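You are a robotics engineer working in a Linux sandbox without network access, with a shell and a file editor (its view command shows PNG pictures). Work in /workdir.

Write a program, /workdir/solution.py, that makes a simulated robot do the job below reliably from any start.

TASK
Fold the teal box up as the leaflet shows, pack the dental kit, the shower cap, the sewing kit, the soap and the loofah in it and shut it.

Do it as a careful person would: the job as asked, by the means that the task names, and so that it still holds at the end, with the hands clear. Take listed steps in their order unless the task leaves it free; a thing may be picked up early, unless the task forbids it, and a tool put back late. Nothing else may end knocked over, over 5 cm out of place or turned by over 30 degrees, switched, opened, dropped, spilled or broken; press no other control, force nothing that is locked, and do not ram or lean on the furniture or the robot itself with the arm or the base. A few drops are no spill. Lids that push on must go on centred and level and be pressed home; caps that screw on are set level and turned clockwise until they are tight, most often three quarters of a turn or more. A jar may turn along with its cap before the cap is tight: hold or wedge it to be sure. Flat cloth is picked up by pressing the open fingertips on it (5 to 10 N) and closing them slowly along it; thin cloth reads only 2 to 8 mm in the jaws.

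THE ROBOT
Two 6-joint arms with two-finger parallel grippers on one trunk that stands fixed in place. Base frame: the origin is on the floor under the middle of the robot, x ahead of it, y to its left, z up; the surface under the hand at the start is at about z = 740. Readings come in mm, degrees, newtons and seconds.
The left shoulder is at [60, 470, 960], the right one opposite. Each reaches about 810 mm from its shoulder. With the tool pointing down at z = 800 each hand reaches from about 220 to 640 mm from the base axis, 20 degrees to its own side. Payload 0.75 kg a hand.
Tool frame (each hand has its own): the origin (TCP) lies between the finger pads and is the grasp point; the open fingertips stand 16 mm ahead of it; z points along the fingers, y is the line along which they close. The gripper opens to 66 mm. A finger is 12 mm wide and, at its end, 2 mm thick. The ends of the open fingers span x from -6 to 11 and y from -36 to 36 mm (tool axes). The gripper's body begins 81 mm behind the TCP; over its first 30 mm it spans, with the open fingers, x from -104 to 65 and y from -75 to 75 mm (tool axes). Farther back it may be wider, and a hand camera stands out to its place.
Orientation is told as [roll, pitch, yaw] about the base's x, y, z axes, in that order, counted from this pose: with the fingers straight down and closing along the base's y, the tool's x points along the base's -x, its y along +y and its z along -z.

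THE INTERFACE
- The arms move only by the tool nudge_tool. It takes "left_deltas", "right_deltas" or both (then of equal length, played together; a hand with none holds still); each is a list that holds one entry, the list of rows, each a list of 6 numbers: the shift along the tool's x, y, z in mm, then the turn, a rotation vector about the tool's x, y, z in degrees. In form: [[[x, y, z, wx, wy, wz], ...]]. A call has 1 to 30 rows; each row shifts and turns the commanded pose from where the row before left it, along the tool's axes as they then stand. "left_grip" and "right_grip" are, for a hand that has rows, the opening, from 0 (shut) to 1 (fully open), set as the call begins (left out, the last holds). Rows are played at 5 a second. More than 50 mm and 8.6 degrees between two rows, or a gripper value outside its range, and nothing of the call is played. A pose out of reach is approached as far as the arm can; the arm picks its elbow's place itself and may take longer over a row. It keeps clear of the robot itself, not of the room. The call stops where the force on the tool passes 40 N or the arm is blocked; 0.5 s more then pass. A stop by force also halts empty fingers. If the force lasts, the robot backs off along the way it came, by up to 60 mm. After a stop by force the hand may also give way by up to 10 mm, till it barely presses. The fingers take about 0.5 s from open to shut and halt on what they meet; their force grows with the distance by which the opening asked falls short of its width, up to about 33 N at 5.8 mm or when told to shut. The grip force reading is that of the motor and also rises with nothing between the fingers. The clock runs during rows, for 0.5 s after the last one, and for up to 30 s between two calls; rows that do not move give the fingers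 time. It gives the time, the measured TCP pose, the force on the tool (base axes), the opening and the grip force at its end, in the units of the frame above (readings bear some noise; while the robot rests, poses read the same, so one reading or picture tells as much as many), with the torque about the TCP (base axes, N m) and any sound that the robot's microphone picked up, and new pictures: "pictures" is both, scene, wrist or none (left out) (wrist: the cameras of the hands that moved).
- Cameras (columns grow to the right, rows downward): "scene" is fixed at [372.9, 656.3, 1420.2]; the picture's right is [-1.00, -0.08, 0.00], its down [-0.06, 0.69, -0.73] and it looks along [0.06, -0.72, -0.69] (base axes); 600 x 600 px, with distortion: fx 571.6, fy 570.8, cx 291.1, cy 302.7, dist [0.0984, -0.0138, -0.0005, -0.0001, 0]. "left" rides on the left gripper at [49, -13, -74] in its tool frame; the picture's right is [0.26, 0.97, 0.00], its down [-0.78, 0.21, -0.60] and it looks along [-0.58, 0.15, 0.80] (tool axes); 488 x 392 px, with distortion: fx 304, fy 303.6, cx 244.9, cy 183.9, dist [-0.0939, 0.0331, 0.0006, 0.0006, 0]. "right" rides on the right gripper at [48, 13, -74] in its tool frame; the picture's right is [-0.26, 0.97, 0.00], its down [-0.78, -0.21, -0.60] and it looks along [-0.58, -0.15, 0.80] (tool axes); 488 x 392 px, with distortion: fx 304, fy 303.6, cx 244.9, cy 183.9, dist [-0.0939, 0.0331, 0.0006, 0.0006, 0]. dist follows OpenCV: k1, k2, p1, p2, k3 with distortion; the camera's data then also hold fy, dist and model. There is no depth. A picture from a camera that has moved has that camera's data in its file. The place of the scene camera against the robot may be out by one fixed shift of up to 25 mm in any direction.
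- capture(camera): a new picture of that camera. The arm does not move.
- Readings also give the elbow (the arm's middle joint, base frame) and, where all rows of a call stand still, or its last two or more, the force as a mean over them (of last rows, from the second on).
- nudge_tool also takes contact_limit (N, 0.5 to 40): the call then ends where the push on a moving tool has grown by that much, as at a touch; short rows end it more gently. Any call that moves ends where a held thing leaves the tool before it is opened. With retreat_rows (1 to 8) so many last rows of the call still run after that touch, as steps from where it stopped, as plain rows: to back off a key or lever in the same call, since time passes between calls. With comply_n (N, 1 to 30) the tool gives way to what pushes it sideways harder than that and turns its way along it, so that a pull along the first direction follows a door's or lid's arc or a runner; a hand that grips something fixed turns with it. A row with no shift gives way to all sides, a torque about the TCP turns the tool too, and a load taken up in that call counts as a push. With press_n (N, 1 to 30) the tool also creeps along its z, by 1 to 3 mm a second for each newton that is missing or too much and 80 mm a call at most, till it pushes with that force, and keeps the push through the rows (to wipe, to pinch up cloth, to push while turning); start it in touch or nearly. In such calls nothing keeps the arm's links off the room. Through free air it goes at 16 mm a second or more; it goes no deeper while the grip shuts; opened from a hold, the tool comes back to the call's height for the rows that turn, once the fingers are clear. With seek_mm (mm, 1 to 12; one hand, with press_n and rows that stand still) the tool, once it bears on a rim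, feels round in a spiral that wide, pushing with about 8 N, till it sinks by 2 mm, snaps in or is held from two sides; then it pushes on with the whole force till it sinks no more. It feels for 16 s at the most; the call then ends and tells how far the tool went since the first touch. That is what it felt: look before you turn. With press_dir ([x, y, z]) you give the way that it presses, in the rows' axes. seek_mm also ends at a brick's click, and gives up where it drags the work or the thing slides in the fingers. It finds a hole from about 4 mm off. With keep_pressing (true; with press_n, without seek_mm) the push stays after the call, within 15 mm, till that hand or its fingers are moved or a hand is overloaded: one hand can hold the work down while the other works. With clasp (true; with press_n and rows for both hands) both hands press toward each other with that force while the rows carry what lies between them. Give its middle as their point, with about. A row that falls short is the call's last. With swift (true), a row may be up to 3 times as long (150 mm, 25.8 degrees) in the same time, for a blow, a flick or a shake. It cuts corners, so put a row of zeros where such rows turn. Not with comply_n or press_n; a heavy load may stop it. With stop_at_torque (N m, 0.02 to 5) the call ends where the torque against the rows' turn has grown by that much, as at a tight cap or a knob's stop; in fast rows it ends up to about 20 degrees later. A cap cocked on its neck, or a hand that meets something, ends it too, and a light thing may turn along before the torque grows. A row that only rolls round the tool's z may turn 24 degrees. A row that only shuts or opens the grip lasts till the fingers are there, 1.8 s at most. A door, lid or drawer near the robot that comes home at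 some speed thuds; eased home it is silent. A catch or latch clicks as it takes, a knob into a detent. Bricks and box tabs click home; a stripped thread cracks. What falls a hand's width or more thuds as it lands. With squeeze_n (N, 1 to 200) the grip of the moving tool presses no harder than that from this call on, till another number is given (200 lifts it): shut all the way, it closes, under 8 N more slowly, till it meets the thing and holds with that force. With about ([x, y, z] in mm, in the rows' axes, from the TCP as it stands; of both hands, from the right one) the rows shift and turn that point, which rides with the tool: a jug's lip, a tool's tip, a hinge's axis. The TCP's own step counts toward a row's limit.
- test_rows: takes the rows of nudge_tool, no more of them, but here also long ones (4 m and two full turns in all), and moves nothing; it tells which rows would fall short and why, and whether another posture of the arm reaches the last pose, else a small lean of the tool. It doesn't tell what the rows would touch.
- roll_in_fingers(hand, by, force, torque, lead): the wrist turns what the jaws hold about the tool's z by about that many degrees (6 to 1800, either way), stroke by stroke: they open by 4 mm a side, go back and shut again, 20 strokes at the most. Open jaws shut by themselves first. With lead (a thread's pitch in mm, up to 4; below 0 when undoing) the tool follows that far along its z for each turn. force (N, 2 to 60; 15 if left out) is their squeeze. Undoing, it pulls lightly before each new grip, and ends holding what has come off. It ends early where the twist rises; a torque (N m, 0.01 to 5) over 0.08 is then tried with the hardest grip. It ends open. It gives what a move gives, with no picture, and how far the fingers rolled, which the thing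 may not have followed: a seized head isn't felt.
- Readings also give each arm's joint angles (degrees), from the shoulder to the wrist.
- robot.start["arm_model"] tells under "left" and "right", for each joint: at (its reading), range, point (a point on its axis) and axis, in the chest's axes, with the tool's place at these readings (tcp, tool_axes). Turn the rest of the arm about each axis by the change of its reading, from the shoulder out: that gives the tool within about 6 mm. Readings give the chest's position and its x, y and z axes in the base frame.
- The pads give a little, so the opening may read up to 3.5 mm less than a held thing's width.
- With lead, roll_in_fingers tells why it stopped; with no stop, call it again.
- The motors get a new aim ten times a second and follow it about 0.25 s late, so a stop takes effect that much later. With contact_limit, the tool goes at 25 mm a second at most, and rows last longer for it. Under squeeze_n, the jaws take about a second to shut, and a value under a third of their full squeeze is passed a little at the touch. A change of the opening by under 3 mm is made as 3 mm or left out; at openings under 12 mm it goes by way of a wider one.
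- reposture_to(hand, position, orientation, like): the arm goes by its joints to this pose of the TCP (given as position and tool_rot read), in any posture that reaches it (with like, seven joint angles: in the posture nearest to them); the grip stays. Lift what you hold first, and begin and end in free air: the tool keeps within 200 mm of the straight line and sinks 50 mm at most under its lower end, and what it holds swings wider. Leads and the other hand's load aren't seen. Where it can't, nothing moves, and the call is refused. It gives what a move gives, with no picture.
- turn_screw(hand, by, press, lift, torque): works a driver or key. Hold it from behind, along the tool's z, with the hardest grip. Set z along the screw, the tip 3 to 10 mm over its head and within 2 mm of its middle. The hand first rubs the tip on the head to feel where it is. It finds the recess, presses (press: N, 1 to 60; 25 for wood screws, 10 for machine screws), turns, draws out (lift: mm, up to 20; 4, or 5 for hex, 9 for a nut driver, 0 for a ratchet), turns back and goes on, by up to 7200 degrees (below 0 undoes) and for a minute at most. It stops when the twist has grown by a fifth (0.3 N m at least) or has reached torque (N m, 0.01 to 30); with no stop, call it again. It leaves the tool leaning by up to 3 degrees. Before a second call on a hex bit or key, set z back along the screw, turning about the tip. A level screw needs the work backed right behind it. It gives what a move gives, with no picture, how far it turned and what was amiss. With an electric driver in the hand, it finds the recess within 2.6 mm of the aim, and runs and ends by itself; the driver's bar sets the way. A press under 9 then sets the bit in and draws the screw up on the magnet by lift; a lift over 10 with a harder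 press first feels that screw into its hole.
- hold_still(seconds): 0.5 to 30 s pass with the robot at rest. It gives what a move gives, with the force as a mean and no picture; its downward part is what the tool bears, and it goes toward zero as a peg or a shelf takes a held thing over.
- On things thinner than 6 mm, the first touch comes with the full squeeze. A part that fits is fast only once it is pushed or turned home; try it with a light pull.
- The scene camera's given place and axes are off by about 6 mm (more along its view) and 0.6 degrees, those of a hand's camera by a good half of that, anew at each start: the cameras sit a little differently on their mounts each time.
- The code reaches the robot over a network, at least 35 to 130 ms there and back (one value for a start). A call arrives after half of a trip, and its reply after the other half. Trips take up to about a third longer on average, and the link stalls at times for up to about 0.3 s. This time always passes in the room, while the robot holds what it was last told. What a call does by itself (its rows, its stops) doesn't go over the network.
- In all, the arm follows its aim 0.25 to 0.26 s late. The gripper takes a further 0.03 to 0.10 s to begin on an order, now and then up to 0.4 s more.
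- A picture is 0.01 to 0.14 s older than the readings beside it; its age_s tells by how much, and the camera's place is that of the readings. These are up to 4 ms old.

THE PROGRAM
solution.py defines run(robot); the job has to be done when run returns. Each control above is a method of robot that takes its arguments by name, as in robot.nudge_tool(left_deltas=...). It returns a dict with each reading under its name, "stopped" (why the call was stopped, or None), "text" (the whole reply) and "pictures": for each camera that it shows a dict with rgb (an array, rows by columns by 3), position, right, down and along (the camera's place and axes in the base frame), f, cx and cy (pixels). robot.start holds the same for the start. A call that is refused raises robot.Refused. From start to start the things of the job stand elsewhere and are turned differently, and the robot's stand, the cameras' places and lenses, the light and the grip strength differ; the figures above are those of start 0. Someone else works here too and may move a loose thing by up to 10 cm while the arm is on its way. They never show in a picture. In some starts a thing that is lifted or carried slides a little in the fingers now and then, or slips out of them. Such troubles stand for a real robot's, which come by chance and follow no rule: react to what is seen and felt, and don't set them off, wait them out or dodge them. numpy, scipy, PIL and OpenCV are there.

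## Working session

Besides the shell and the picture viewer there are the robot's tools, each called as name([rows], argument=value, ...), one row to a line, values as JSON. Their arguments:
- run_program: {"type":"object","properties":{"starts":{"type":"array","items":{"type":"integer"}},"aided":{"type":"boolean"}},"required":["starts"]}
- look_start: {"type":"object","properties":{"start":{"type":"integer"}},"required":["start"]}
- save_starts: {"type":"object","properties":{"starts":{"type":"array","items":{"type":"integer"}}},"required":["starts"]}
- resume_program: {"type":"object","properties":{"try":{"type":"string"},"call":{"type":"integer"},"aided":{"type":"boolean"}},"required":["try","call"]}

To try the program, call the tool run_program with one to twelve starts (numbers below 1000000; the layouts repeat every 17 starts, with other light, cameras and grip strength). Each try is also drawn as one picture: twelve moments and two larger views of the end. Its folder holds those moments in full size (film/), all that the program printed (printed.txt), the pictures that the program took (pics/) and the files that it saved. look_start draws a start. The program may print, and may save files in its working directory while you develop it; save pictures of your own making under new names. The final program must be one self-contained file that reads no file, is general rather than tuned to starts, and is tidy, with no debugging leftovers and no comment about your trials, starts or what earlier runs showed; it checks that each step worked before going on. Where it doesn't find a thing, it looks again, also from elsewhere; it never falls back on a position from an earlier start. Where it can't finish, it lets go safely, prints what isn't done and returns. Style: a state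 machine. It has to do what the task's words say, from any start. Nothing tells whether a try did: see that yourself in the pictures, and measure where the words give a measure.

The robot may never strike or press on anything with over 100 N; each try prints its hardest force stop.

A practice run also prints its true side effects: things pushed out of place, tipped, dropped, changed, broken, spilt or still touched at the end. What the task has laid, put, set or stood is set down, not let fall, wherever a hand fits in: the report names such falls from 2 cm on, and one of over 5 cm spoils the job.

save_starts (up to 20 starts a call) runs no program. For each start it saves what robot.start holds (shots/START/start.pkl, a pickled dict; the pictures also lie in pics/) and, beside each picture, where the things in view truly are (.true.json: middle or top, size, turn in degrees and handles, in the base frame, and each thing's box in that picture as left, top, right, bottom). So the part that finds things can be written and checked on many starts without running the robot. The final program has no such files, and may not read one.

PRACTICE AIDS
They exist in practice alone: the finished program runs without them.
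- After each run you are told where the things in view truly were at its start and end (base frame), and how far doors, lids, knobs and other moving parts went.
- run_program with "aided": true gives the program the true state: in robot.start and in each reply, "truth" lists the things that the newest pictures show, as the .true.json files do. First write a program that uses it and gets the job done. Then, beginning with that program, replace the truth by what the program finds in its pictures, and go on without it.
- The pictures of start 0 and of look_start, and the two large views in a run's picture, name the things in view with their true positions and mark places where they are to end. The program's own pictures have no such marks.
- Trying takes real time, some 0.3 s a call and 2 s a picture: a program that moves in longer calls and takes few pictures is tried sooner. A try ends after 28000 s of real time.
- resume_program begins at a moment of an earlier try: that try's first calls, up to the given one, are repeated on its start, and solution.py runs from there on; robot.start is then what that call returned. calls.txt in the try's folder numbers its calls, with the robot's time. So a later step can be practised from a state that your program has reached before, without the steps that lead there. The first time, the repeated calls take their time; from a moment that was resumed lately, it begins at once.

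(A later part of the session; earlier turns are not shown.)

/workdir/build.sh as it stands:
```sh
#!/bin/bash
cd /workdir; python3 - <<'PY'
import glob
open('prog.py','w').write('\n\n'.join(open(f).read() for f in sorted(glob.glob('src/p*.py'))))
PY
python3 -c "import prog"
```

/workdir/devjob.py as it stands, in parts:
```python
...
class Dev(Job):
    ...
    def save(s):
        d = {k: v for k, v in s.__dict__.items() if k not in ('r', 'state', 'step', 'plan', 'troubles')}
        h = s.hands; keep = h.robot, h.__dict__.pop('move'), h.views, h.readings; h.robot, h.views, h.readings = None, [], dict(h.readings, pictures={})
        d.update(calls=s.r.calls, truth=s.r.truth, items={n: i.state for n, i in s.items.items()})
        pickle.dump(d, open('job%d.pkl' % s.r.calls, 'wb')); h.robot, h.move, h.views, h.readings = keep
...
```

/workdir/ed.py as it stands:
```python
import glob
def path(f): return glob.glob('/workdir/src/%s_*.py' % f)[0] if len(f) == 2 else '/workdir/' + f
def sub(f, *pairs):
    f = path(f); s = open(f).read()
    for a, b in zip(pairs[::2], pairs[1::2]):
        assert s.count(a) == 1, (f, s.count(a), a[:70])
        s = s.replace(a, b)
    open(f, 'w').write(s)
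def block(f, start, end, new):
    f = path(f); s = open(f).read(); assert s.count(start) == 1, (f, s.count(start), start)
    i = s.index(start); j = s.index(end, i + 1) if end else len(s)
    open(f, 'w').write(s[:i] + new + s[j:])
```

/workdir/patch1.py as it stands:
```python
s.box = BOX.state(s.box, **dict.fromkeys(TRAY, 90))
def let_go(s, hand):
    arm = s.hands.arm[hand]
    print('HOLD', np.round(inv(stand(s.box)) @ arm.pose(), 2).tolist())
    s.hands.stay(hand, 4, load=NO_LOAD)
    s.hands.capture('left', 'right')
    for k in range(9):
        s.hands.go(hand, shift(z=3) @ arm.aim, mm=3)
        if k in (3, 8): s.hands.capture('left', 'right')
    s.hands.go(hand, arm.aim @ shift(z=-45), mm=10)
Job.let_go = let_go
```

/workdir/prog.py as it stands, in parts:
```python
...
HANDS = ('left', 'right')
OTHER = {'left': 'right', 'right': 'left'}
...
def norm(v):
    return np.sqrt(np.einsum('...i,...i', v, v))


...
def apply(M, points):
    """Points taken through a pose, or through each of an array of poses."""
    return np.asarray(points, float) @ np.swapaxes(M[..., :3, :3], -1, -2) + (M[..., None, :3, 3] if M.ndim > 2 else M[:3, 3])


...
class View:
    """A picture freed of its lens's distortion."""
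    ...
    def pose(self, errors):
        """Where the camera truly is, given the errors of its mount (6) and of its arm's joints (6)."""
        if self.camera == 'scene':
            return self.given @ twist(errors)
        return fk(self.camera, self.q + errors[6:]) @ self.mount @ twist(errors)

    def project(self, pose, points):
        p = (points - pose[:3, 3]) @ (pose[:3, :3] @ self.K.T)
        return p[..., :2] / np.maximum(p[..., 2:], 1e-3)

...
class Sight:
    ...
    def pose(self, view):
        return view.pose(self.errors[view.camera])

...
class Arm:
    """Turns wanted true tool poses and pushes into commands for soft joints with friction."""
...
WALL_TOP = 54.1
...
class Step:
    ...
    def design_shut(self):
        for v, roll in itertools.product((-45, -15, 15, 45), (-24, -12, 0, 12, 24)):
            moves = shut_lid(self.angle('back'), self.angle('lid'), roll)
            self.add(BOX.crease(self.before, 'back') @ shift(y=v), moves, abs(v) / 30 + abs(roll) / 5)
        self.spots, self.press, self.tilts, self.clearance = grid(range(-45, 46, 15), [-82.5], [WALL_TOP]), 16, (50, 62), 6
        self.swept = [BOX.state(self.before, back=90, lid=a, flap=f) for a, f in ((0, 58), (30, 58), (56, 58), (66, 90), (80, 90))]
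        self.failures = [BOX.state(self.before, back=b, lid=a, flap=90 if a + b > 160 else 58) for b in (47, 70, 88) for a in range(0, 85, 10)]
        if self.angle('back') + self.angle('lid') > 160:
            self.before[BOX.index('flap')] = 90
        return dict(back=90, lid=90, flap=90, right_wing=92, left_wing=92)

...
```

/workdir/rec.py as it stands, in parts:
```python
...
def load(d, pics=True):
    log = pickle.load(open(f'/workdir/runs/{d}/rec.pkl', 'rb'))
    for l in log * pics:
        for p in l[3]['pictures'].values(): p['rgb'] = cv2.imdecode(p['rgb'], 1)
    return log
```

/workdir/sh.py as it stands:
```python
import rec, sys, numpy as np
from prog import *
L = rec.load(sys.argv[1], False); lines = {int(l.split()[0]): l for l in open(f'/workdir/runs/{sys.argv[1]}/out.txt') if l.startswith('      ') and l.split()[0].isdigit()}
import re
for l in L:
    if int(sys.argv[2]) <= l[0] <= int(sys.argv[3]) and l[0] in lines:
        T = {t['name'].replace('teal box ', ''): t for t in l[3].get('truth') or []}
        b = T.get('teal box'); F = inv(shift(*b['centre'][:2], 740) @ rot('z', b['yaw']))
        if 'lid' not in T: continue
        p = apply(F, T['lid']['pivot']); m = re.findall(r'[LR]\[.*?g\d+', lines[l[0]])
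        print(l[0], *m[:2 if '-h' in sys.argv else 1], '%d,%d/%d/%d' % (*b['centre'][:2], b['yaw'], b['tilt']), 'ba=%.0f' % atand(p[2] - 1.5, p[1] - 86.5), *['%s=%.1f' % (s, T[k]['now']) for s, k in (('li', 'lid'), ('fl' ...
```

```bash
cd /workdir && tail -24 runs/072_start4/out.txt | cut -c1-200; ls runs/072_start4/pics | tail -14
```

```text
      633 R[-176 -59 68] e[-7 1 -11] F[8 0 -17] g1 334,-13,750/-43/5 fr=89 to=90 in=89 li=95 fl=85 R=91 rw=96 L=90 lw=88
      634 R[-177 -59 70] e[-8 1 -12] F[8 -2 -17] g1 334,-14,752/-43/6 fr=89 to=90 in=89 li=95 fl=85 R=91 rw=96 L=90 lw=88
      635 R[-177 -59 73] e[-8 1 -12] F[7 -1 -19] g1 335,-15,753/-43/7 fr=89 to=89 in=90 li=95 fl=85 R=91 rw=96 L=90 lw=88
      638 R[-198 -88 106] e[-1 0 -1] F[5 -2 -7] g0 337,-45,741/-44/0 fr=90 to=86 in=94 li=95 fl=85 rw=96 L=90 lfe=90 lbe=90 lw=88
      639 L[-151 1 67] e[-2 0 1] F[0 -1 -5] g66 337,-45,741/-44/0 fr=90 to=86 in=94 li=95 fl=85 rw=96 L=90 lfe=90 lbe=90 lw=88
      640 L[-153 0 149] e[-4 -1 1] F[0 -1 -4] g66 337,-45,741/-44/0 fr=90 to=86 in=94 li=95 fl=85 R=91 rw=96 L=90 lw=88
HOLD [[-0.71, -0.33, -0.62, 82.98], [-0.7, 0.34, 0.62, -122.06], [0.01, 0.88, -0.47, 113.56], [0.0, 0.0, 0.0, 1.0]]
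      641 R[73 -112 106] e[0 -1 -1] F[2 6 -5] g0 337,-45,741/-44/0 fr=90 to=86 in=94 li=95 fl=85 R=91 rw=96 L=90 lw=88
      644 R[74 -112 109] e[0 -1 0] F[2 5 -6] g0 337,-45,741/-44/0 fr=90 to=86 in=94 li=95 fl=85 R=91 rw=96 L=90 lw=88
      645 R[74 -112 111] e[1 -2 -1] F[1 5 -6] g0 337,-45,741/-44/0 fr=90 to=86 in=94 li=95 fl=85 R=91 rw=96 L=90 lw=88
      646 R[74 -112 114] e[1 -2 -1] F[1 5 -5] g0 337,-45,741/-44/0 fr=90 to=86 in=94 li=95 fl=85 R=91 rw=96 L=90 lw=88
      647 R[74 -113 117] e[0 -2 -2] F[1 5 -5] g0 337,-45,741/-44/0 fr=90 to=86 in=94 li=95 fl=85 R=91 rw=96 L=90 lw=88
      650 R[74 -113 118] e[0 -2 -3] F[2 6 -6] g0 337,-45,741/-44/0 fr=90 to=86 in=94 li=95 fl=85 R=91 rw=96 L=90 lw=88
      651 R[74 -112 122] e[1 -2 -2] F[1 6 -6] g0 337,-45,741/-44/0 fr=90 to=86 in=94 li=95 fl=85 R=91 rw=96 L=90 lw=88
      652 R[73 -113 124] e[0 -3 -3] F[1 2 -5] g0 337,-45,741/-44/0 fr=90 to=86 in=94 li=95 fl=85 R=91 rw=96 L=90 lw=88
      653 R[73 -113 129] e[0 -2 -2] F[2 4 -6] g0 337,-45,741/-44/0 fr=90 to=86 in=94 li=95 fl=85 R=91 rw=96 L=90 lw=88
      654 R[72 -114 131] e[-1 -3 -2] F[1 2 -5] g0 337,-45,741/-44/0 fr=90 to=86 in=94 li=95 fl=85 R=91 rw=96 L=90 lw=88
      657 R[100 -139 154] e[-1 -1 -1] F[1 6 -3] g0 337,-45,741/-44/0 fr=90 to=86 in=94 li=95 fl=85 R=91 rw=96 L=90 lw=88
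      658 L[-159 -1 153] e[1 -1 0] F[7 -2 -2] g66 R[108 -113 215] e[0 -1 -2] F[-2 -8 -1] g66 337,-45,741/-44/0 fr=90 to=86 in=94 li=95 R=91 rw=96 L=90 lfe=90 lbe=90 lw=88
   see 661 box [339.5 -37.  316.1   0. ] err [2.5 8. ] 0.1 tilt 0 moved 34 fr=90/90 to=90/86 in=90/94 ba=96/88 li=85/95 fl=90/85 R=90/91 rfe=90/90 rbe=90/90 rw=93/96 L=90/90 lfe=90/90 lbe=90/90 lw=92/
== 661 t1069 real90 finish
      662 L[-331 428 170] e[-2 0 -4] F[-4 -5 -1] g66 R[362 -294 172] e[-3 -3 -2] F[6 5 0] g66 337,-45,741/-44/0 fr=90 to=86 in=94 fl=85 R=91 rw=96
The box is folded, packed and shut.
== end 662 t1075 real93 ['back', 'dental kit', 'flap', 'front', 'inner', 'left', 'left_back_ear', 'left_front_ear', 'left_wing', 'loofah', 'right', 'right_back_ear', 'right_front_ear', 'right_wing', '
702_left.json
702_left.png
703_right.json
703_right.png
709_left.json
709_left.png
710_right.json
710_right.png
714_right.json
714_right.png
715_left.json
715_left.png
716_scene.json
716_scene.png
```

```bash
cd /workdir && grep -A14 -m1 HOLD runs/072_start4/out.txt | cut -c1-150; ls runs/072_start4/pics/*.png | tail -20 | xargs -n1 basename | tr '\n' ' '; python3 - <<'EOF'
from PIL import Image
import glob
f = sorted(glob.glob('/workdir/runs/072_start4/pics/*_right.png'))
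print(f[-8:])
ims = [Image.open(x) for x in f[-7:-4]]
W = Image.new('RGB', (3*500, 500))
for i, im in enumerate(ims): W.paste(im.crop((170, 90, 330, 250)).resize((500, 500), Image.BICUBIC), (500*i, 0))
W.save('/workdir/v/a.png')
EOF
```

```text
HOLD [[-0.71, -0.34, -0.62, 54.83], [-0.71, 0.34, 0.62, -93.41], [0.0, 0.88, -0.48, 62.48], [0.0, 0.0, 0.0, 1.0]]
      622 R[-169 -59 56] e[0 1 -3] F[0 -1 1] g0 336,-6,742/-43/0 fr=89 to=90 in=89 li=92 fl=88 R=91 rw=96 L=89 lw=88
      625 R[-172 -58 58] e[-3 2 -3] F[5 -1 -9] g0 335,-8,743/-44/1 fr=89 to=90 in=89 li=94 fl=86 R=91 rw=96 L=90 lw=88
      626 R[-172 -59 60] e[-2 1 -4] F[4 -1 -9] g0 335,-8,745/-44/2 fr=89 to=90 in=89 li=94 fl=85 R=91 rw=96 L=90 lw=88
      627 R[-173 -59 62] e[-4 1 -5] F[7 0 -12] g0 335,-9,746/-43/2 fr=89 to=90 in=89 li=95 fl=85 R=91 rw=96 L=90 lw=88
      628 R[-174 -59 63] e[-4 1 -7] F[7 0 -14] g0 334,-10,747/-43/3 fr=89 to=90 in=89 li=95 fl=85 R=91 rw=96 L=90 lw=88
      631 R[-175 -59 64] e[-6 1 -9] F[10 0 -17] g0 334,-11,747/-43/3 fr=89 to=90 in=89 li=95 fl=85 R=91 rw=96 L=90 lw=88
      632 R[-176 -58 66] e[-7 2 -10] F[8 0 -17] g0 334,-13,749/-43/4 fr=89 to=90 in=89 li=95 fl=85 R=91 rw=96 L=90 lw=88
      633 R[-176 -59 68] e[-7 1 -11] F[8 0 -17] g1 334,-13,750/-43/5 fr=89 to=90 in=89 li=95 fl=85 R=91 rw=96 L=90 lw=88
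      634 R[-177 -59 70] e[-8 1 -12] F[8 -2 -17] g1 334,-14,752/-43/6 fr=89 to=90 in=89 li=95 fl=85 R=91 rw=96 L=90 lw=88
      635 R[-177 -59 73] e[-8 1 -12] F[7 -1 -19] g1 335,-15,753/-43/7 fr=89 to=89 in=90 li=95 fl=85 R=91 rw=96 L=90 lw=88
      638 R[-198 -88 106] e[-1 0 -1] F[5 -2 -7] g0 337,-45,741/-44/0 fr=90 to=86 in=94 li=95 fl=85 rw=96 L=90 lfe=90 lbe=90 lw=88
      639 L[-151 1 67] e[-2 0 1] F[0 -1 -5] g66 337,-45,741/-44/0 fr=90 to=86 in=94 li=95 fl=85 rw=96 L=90 lfe=90 lbe=90 lw=88
      640 L[-153 0 149] e[-4 -1 1] F[0 -1 -4] g66 337,-45,741/-44/0 fr=90 to=86 in=94 li=95 fl=85 R=91 rw=96 L=90 lw=88
HOLD [[-0.71, -0.33, -0.62, 82.98], [-0.7, 0.34, 0.62, -122.06], [0.01, 0.88, -0.47, 113.56], [0.0, 0.0, 0.0, 1.0]]
654_scene.png 657_left.png 658_right.png 659_scene.png 662_left.png 677_left.png 678_right.png 683_left.png 684_right.png 690_left.png 691_right.png 696_left.png 697_right.png 702_left.png 703_right.png 709_left.png 710_right.png 714_right.png 715_left.png 716_scene.png ['/workdir/runs/072_start4/pics/658_right.png', '/workdir/runs/072_start4/pics/678_right.png', '/workdir/runs/072_start4/pics/684_right.png', '/workdir/runs/072_start4/pics/691_right.png', '/workdir/runs/072_start4/pics/697_right.png', '/workdir/runs/072_start4/pics/703_right.png', '/workdir/runs/072_start4/pics/710_right.png', '/workdir/runs/072_start4/pics/714_right.png']
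```

View /workdir/v/a.png

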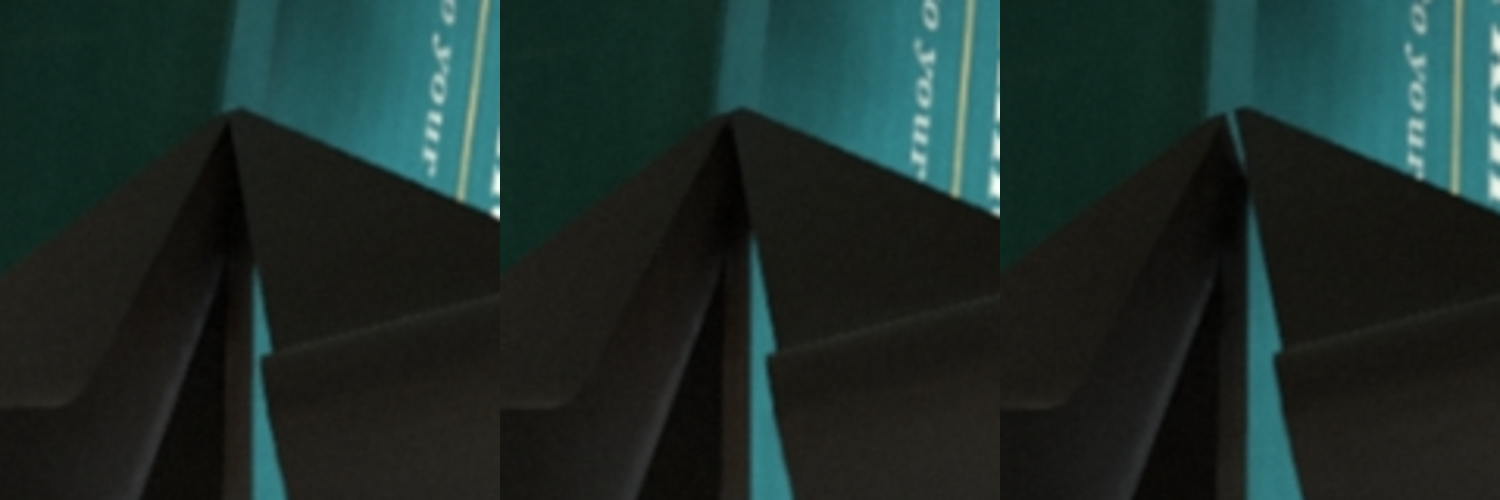

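```bash
cd /workdir && cat rec.py | head -60; cat > fing.py <<'EOF'
# find pictures in which one hand's camera sees the other's finger side-on
import rec, sys, glob, pickle
from prog import *
best = []
for run in sys.argv[1:]:
    job = pickle.load(open(sorted(glob.glob(f'runs/{run}/job*.pkl'))[-1], 'rb'))
    L = rec.load(run, True)
    last = None
    for l in L:
        r = l[3]
        if 'left_position' in r: last = r
        for c, p in (r.get('pictures') or {}).items():
            if c in HANDS and last:
                a = Arm(c, last); o = Arm(OTHER[c], last); o.offsets = job['sight'].errors[OTHER[c]][6:]
                v = View(c, p, a); P = job['sight'].pose(v); M = o.pose()
                d = M[:3, 3] - P[:3, 3]; at = v.project(P, M[None, :3, 3])[0]
                if 40 < at[0] < 450 and 40 < at[1] < 360 and d @ P[:3, 2] > 0:
                    best.append((abs(d @ M[:3, 1]) / norm(d), norm(d), run, l[0], c, v, P, M, o.width))
best.sort(key=lambda b: -b[0] ** 4 / b[1])
tiles = []
for b in best[:6]:
    print(b[:5], b[8])
    v, P, M = b[5:8]
    x, z = np.meshgrid(np.arange(-40, 40, .25), np.arange(-60, 30, .25))
    y = np.sign((P[:3, 3] - M[:3, 3]) @ M[:3, 1]) * b[8] / 2
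    at = v.project(P, apply(M, np.stack([x, 0 * x + y, z], -1))).astype(np.float32)
    im = cv2.remap(v.rgb, at[..., 0], at[..., 1], cv2.INTER_CUBIC)
    im = 255 * (np.clip(im, 0, 255) / 255) ** .6
    im[::40, ::2] = (255, 255, 0); im[::2, ::40] = (255, 255, 0); im[:, 160] = (255, 0, 0); im[240] = (255, 0, 0)
    tiles.append(im)
cv2.imwrite('v/a.png', np.vstack([np.hstack(tiles[:3]), np.hstack(tiles[3:])])[..., ::-1])
EOF
python3 fing.py 067_start4 067_start7 066_start2
```

```text
"""Development wrapper: records replies, logs truth, saves and resumes the job."""
import sys, pickle, time, cv2, numpy as np, traceback
np.set_printoptions(precision=1, suppress=True, linewidth=220)
class Rec:
    def __init__(s, robot):
        s.robot, s.start, s.Refused, s.log, s.truth, s.calls, s.t0 = robot, robot.start, robot.Refused, [], {}, 0, time.time()
        s.seen = []; s.keep('start', {}, robot.start)
    def keep(s, name, args, r):
        s.now = {t['name'].replace('teal box ', ''): t for t in r.get('truth') or []}; s.truth.update(s.now)
        pics = {c: dict(p, rgb=cv2.imencode('.png', p['rgb'])[1]) for c, p in (r.get('pictures') or {}).items()}
        s.log.append((s.calls, name, args, dict(r, pictures=pics), time.time() - s.t0))
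    def __getattr__(s, name):
        def call(**args):
            r = getattr(s.robot, name)(**args); s.calls += 1; s.keep(name, args, r); return r
        return call
    def dump(s): pickle.dump(s.log, open('rec.pkl', 'wb')); pickle.dump(s.seen, open('seen.pkl', 'wb'))
def load(d, pics=True):
    log = pickle.load(open(f'/workdir/runs/{d}/rec.pkl', 'rb'))
    for l in log * pics:
        for p in l[3]['pictures'].values(): p['rgb'] = cv2.imdecode(p['rgb'], 1)
    return log
(np.float64(0.9352027126740428), np.float64(245.72070661291914), '067_start7', 249, 'right') 66.0
(np.float64(0.9566970692330761), np.float64(280.5545745173583), '067_start4', 11, 'left') 66.0
(np.float64(0.9256189391931073), np.float64(273.5714733116639), '067_start4', 164, 'right') 65.8
(np.float64(0.8801248746099399), np.float64(231.1498867684296), '067_start4', 282, 'right') 65.8
(np.float64(0.9204523760401456), np.float64(284.70478941775025), '067_start4', 490, 'right') 65.5
(np.float64(0.874353986768565), np.float64(235.0572616838809), '067_start4', 247, 'right') 65.8[ WARN:0@3.617] global loadsave.cpp:1063 imwrite_ Unsupported depth image for selected encoder is fallbacked to CV_8U.
```

View /workdir/v/a.png

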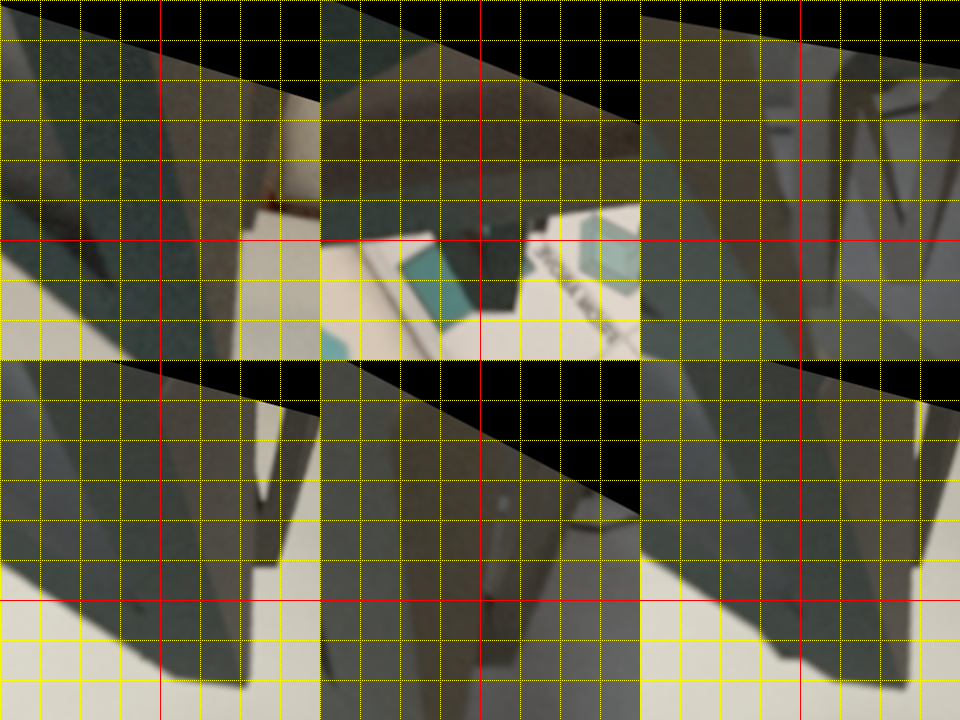

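```bash
cd /workdir && python3 - <<'EOF'
from ed import *
sub('p6', "[-82.5], [WALL_TOP]), 16, (50, 62), 6", "[-82.5], [WALL_TOP]), 7, (50, 62), 6")
EOF
./build.sh; sed -i "/capture/d; s/range(9)/range(4)/" patch1.py; cat dream.txt
```

```text
11 r:L28 l> ->[388 182 89  0] l:R28 rfe:L28 lfe:L21 l> ->[420 166 131  0] rbe:L26 lbe:L16 f:L19 i:L27 t:L28 l> ->[340 278 167  0] b:L28 lw:L28 f:R28 l> ->[340 310 197 36] rw:R28 l> ->[340 86 317  0] sh:r24 se:r0 so:l36 lo:r12 l> ->[340 70 227  0] l> ->[340 70 233  0] l> ->[340 86 233  0] l> ->[340 86 239  0] l> ->[372 102 227  0] l> ->[372 86 227  0] TROUBLE(moving the box for shut keeps failing) | FAIL sim 720 calls 396 pics 173 cpu 172 low 16
10 r:L20 l> ->[413 246 144  0] l:L24 rfe:L28 lfe:L28 rbe:L28 lbe:L25 l> ->[381 150 144  0] f:L28 i:L28 t:L28 l> ->[349 86 24  0] b:R28 l> ->[525  6 54 36] rw:L28 lw:R28 f:L28 l> ->[317 134 -6  0] se:r48 so:r24 sh:l48 lo:r36~ lo:r24 l> ->[349 150 -18  0] l> ->[349 134 -18  0] l> ->[349 134 -12  0] l> ->[365 150 -24  0] l> ->[365 150 -18  0] l> ->[333 150 -12  0] TROUBLE(moving the box for shut keeps failing) | FAIL sim 793 calls 415 pics 180 cpu 189 low 17
```

resume_program(try="067_start4", call=600, aided=true)

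```text
start 4: the program ran to its end; ended at 1130 s after 96 calls; force stops 2, the hardest at 40 N; side effects: none; picture: runs/073_start4/film.png
truly, at the start (base frame, mm): teal box middle [421.0, 94.0, 741.0], turned 26.0 degrees; dental kit middle [503.0, -210.0, 758.0], turned -2.0 degrees; teal box inside top [420.0, 96.0, 743.0], turned 26.0 degrees; shower cap middle [453.0, -291.0, 758.0], turned -2.0 degrees; sewing kit middle [549.0, -293.0, 756.0], turned -2.0 degrees; soap middle [451.0, -379.0, 757.0], turned -2.0 degrees; loofah middle [547.0, -381.0, 759.0], turned -2.0 degrees; sundries board middle [501.0, -302.0, 744.0], turned -2.0 degrees; teal box left side middle [307.0, 37.0, 741.0], turned to 0.0 degrees (shut 90.0, open 0.0); teal box left front ear middle [357.0, -63.0, 741.0], turned to -0.0 degrees (shut 90.0, open 0.0); teal box front wall middle [471.0, -6.0, 741.0], turned to -0.0 degrees (shut 90.0, open 0.0); teal box wall top middle [484.0, -32.0, 741.0], turned to -0.0 degrees (shut 90.0, open 0.0); teal box left back ear middle [257.0, 138.0, 741.0], turned to 0.0 degrees (shut 90.0, open 0.0); teal box inner wall middle [496.0, -58.0, 741.0], turned to -0.0 degrees (shut 90.0, open 0.0); teal box back wall middle [371.0, 195.0, 741.0], turned to -0.0 degrees (shut 90.0, open 0.0); teal box right side middle [535.0, 151.0, 741.0], turned to 0.0 degrees (shut 90.0, open 0.0)
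truly, at the end (base frame, mm): teal box middle [335.0, -39.0, 741.0], turned -48.0 degrees; dental kit middle [371.0, -1.0, 753.0], turned 133.0 degrees; teal box inside top [337.0, -38.0, 743.0], turned -48.0 degrees; shower cap middle [278.0, -31.0, 753.0], turned -48.0 degrees; sewing kit middle [324.0, 0.0, 751.0], turned -47.0 degrees; soap middle [376.0, -56.0, 752.0], turned 133.0 degrees; loofah middle [332.0, -87.0, 754.0], turned 132.0 degrees; teal box left lid wing middle [324.0, 84.0, 857.0], turned to 85.6 degrees (shut 90.0, open 0.0); teal box lid flap middle [379.0, 1.0, 956.0], turned to 12.0 degrees (shut 90.0, open 0.0); teal box right lid wing middle [454.0, -60.0, 857.0], turned to 97.0 degrees (shut 90.0, open 0.0); teal box left side middle [267.0, 37.0, 767.0], turned to 89.6 degrees (shut 90.0, open 0.0); teal box lid middle [405.0, 24.0, 860.0], turned to 55.0 degrees (shut 90.0, open 0.0); teal box left back ear middle [349.0, 72.0, 767.0], turned to 88.5 degrees (shut 90.0, open 0.0); teal box right front ear middle [321.0, -148.0, 766.0], turned to 89.6 degrees (shut 90.0, open 0.0); teal box right side middle [403.0, -114.0, 767.0], turned to 91.2 degrees (shut 90.0, open 0.0); teal box wall top middle [273.0, -95.0, 792.0], turned to 94.1 degrees (shut 90.0, open 0.0)
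truly, parts that move: teal box left side turns from 90 (shut) to 0 (open) degrees: 0 at the start, 0 to 89.7 on the way, 89.6 at the end; teal box left front ear turns from 90 (shut) to 0 (open) degrees: -0 at the start, -0 to -0 on the way, -0 at the end; teal box front wall turns from 90 (shut) to 0 (open) degrees: -0 at the start, -0 to 90.5 on the way, 89.5 at the end; teal box wall top turns from 90 (shut) to 0 (open) degrees: -0 at the start, -0 to 94.1 on the way, 94.1 at the end; teal box left back ear turns from 90 (shut) to 0 (open) degrees: 0 at the start, 0 to 88.5 on the way, 88.5 at the end; teal box inner wall turns from 90 (shut) to 0 (open) degrees: -0 at the start, -0 to 87.4 on the way, 85.1 at the end; teal box back wall turns from 90 (shut) to 0 (open) degrees: -0 at the start, -0 to 52.2 on the way, 52.2 at the end; teal box right side turns from 90 (shut) to 0 (open) degrees: 0 at the start, 0 to 91.2 on the way, 91.2 at the end
```

```bash
cd /workdir && python3 sh.py 073_start4 606 630 -h
```

```text
606 R[44 -84 58] e[-1 -1 -1] F[0 -5 4] g0 335,-6/-43/0 ba=33 li=-0.9 fl=58.4 rw=97.1 lw=87.3
607 R[44 -84 56] e[-1 -2 -3] F[-1 -3 9] g0 335,-6/-43/0 ba=33 li=-0.9 fl=58.4 rw=97.1 lw=87.3
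609 L[155 0 174] e[-1 2 -1] F[-2 8 0] g66 R[-171 -60 56] e[-2 0 -3] F[-4 1 8] g0 335,-6/-43/0 ba=33 li=-0.9 fl=58.4 rw=97.1 lw=87.3
610 L[156 0 95] e[0 2 0] F[1 -1 3] g66 R[-171 -60 56] e[-2 0 -3] F[-3 1 10] g0 335,-6/-43/0 ba=33 li=-0.9 fl=58.4 rw=97.1 lw=87.3
611 L[-141 -2 139] e[2 -2 -1] F[6 8 0] g66 R[-170 -59 56] e[-1 1 -3] F[-4 1 9] g0 335,-7/-43/0 ba=90 li=52.4 fl=58.4 rw=97.0 lw=87.3
612 L[-121 4 126] e[1 2 0] F[-4 -9 0] g66 R[-170 -59 55] e[-1 1 -3] F[1 -1 6] g0 335,-7/-43/0 ba=85 li=61.4 fl=69.1 rw=97.0 lw=87.4
613 L[-120 2 113] e[2 1 -4] F[1 9 2] g58 R[-170 -58 55] e[-1 2 -3] F[1 1 9] g0 339,-7/-45/0 ba=84 li=68.3 fl=83.5 rw=96.9 lw=87.5
614 L[-104 -3 104] e[16 -2 -6] F[2 7 2] g49 R[-175 -57 49] e[-6 3 -10] F[2 0 2] g0 365,9/-47/0 ba=85 li=72.1 fl=71.6 rw=96.7 lw=87.6
615 L[-113 -5 103] e[11 -4 1] F[4 8 1] g49 R[-176 -57 48] e[-6 3 -10] F[2 -1 2] g0 366,10/-47/0 ba=89 li=69.6 fl=63.3 rw=96.7 lw=87.6
616 L[-120 -7 90] e[7 -4 0] F[6 8 1] g49 R[-176 -57 48] e[-6 3 -10] F[1 0 2] g0 365,9/-46/0 ba=90 li=73.5 fl=59.6 rw=96.7 lw=87.7
617 L[-125 -9 71] e[7 -5 3] F[6 8 3] g49 R[-176 -57 48] e[-6 3 -10] F[0 0 3] g0 365,9/-46/0 ba=90 li=80.6 fl=59.0 rw=96.7 lw=87.8
618 L[-156 -3 70] e[-14 0 2] F[-6 -10 -2] g66 R[-174 -58 48] e[-5 2 -10] F[1 -1 -1] g0 362,7/-46/0 ba=90 li=83.0 fl=58.3 rw=96.7 lw=87.8
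619 L[-162 0 72] e[-13 -1 5] F[-4 -7 0] g66 R[-174 -58 48] e[-4 2 -10] F[1 0 0] g0 362,6/-45/0 ba=91 li=85.4 fl=43.0 rw=96.7 lw=87.8
620 L[-162 -1 68] e[-13 -2 9] F[0 6 18] g66 R[-174 -59 48] e[-4 1 -10] F[-1 -2 1] g0 362,5/-45/0 ba=90 li=87.1 fl=26.7 rw=96.7 lw=87.9
621 L[-162 -1 68] e[-13 -2 9] F[0 5 15] g66 R[-174 -59 48] e[-4 1 -10] F[0 0 0] g0 362,5/-45/0 ba=90 li=87.1 fl=26.4 rw=96.7 lw=87.9
622 R[-173 -58 51] e[-4 2 -8] F[-1 0 -4] g0 362,5/-45/0 ba=90 li=87.4 fl=21.6 rw=96.7 lw=87.9
623 R[-171 -58 59] e[-2 2 -2] F[4 -2 -7] g0 362,5/-45/0 ba=89 li=88.9 fl=6.7 rw=96.7 lw=87.9
624 R[-171 -59 63] e[-1 1 -1] F[5 -1 -7] g0 362,5/-45/0 ba=89 li=89.1 fl=4.2 rw=96.7 lw=87.9
625 R[-171 -58 66] e[-2 2 -2] F[4 -1 -7] g0 362,5/-45/0 ba=89 li=89.1 fl=3.6 rw=96.7 lw=87.9
626 R[-172 -58 69] e[-3 2 -1] F[5 0 -7] g0 362,5/-45/0 ba=89 li=89.1 fl=3.1 rw=96.7 lw=87.9
627 R[-200 -88 91] e[-3 0 -1] F[6 -2 -7] g0 362,5/-45/0 ba=89 li=89.1 fl=2.2 rw=96.7 lw=87.9
628 L[-160 0 67] e[-11 -1 1] F[-2 -2 -4] g66 362,5/-45/0 ba=89 li=88.5 fl=17.1 rw=96.7 lw=87.9
629 L[-158 -2 145] e[-9 -4 -2] F[0 0 -5] g66 362,5/-45/0 ba=83 li=66.2 fl=22.1 rw=96.7 lw=87.9
630 R[73 -114 90] e[0 -3 -1] F[1 5 -6] g0 362,5/-45/0 ba=83 li=66.0 fl=22.5 rw=96.7 lw=87.9
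```

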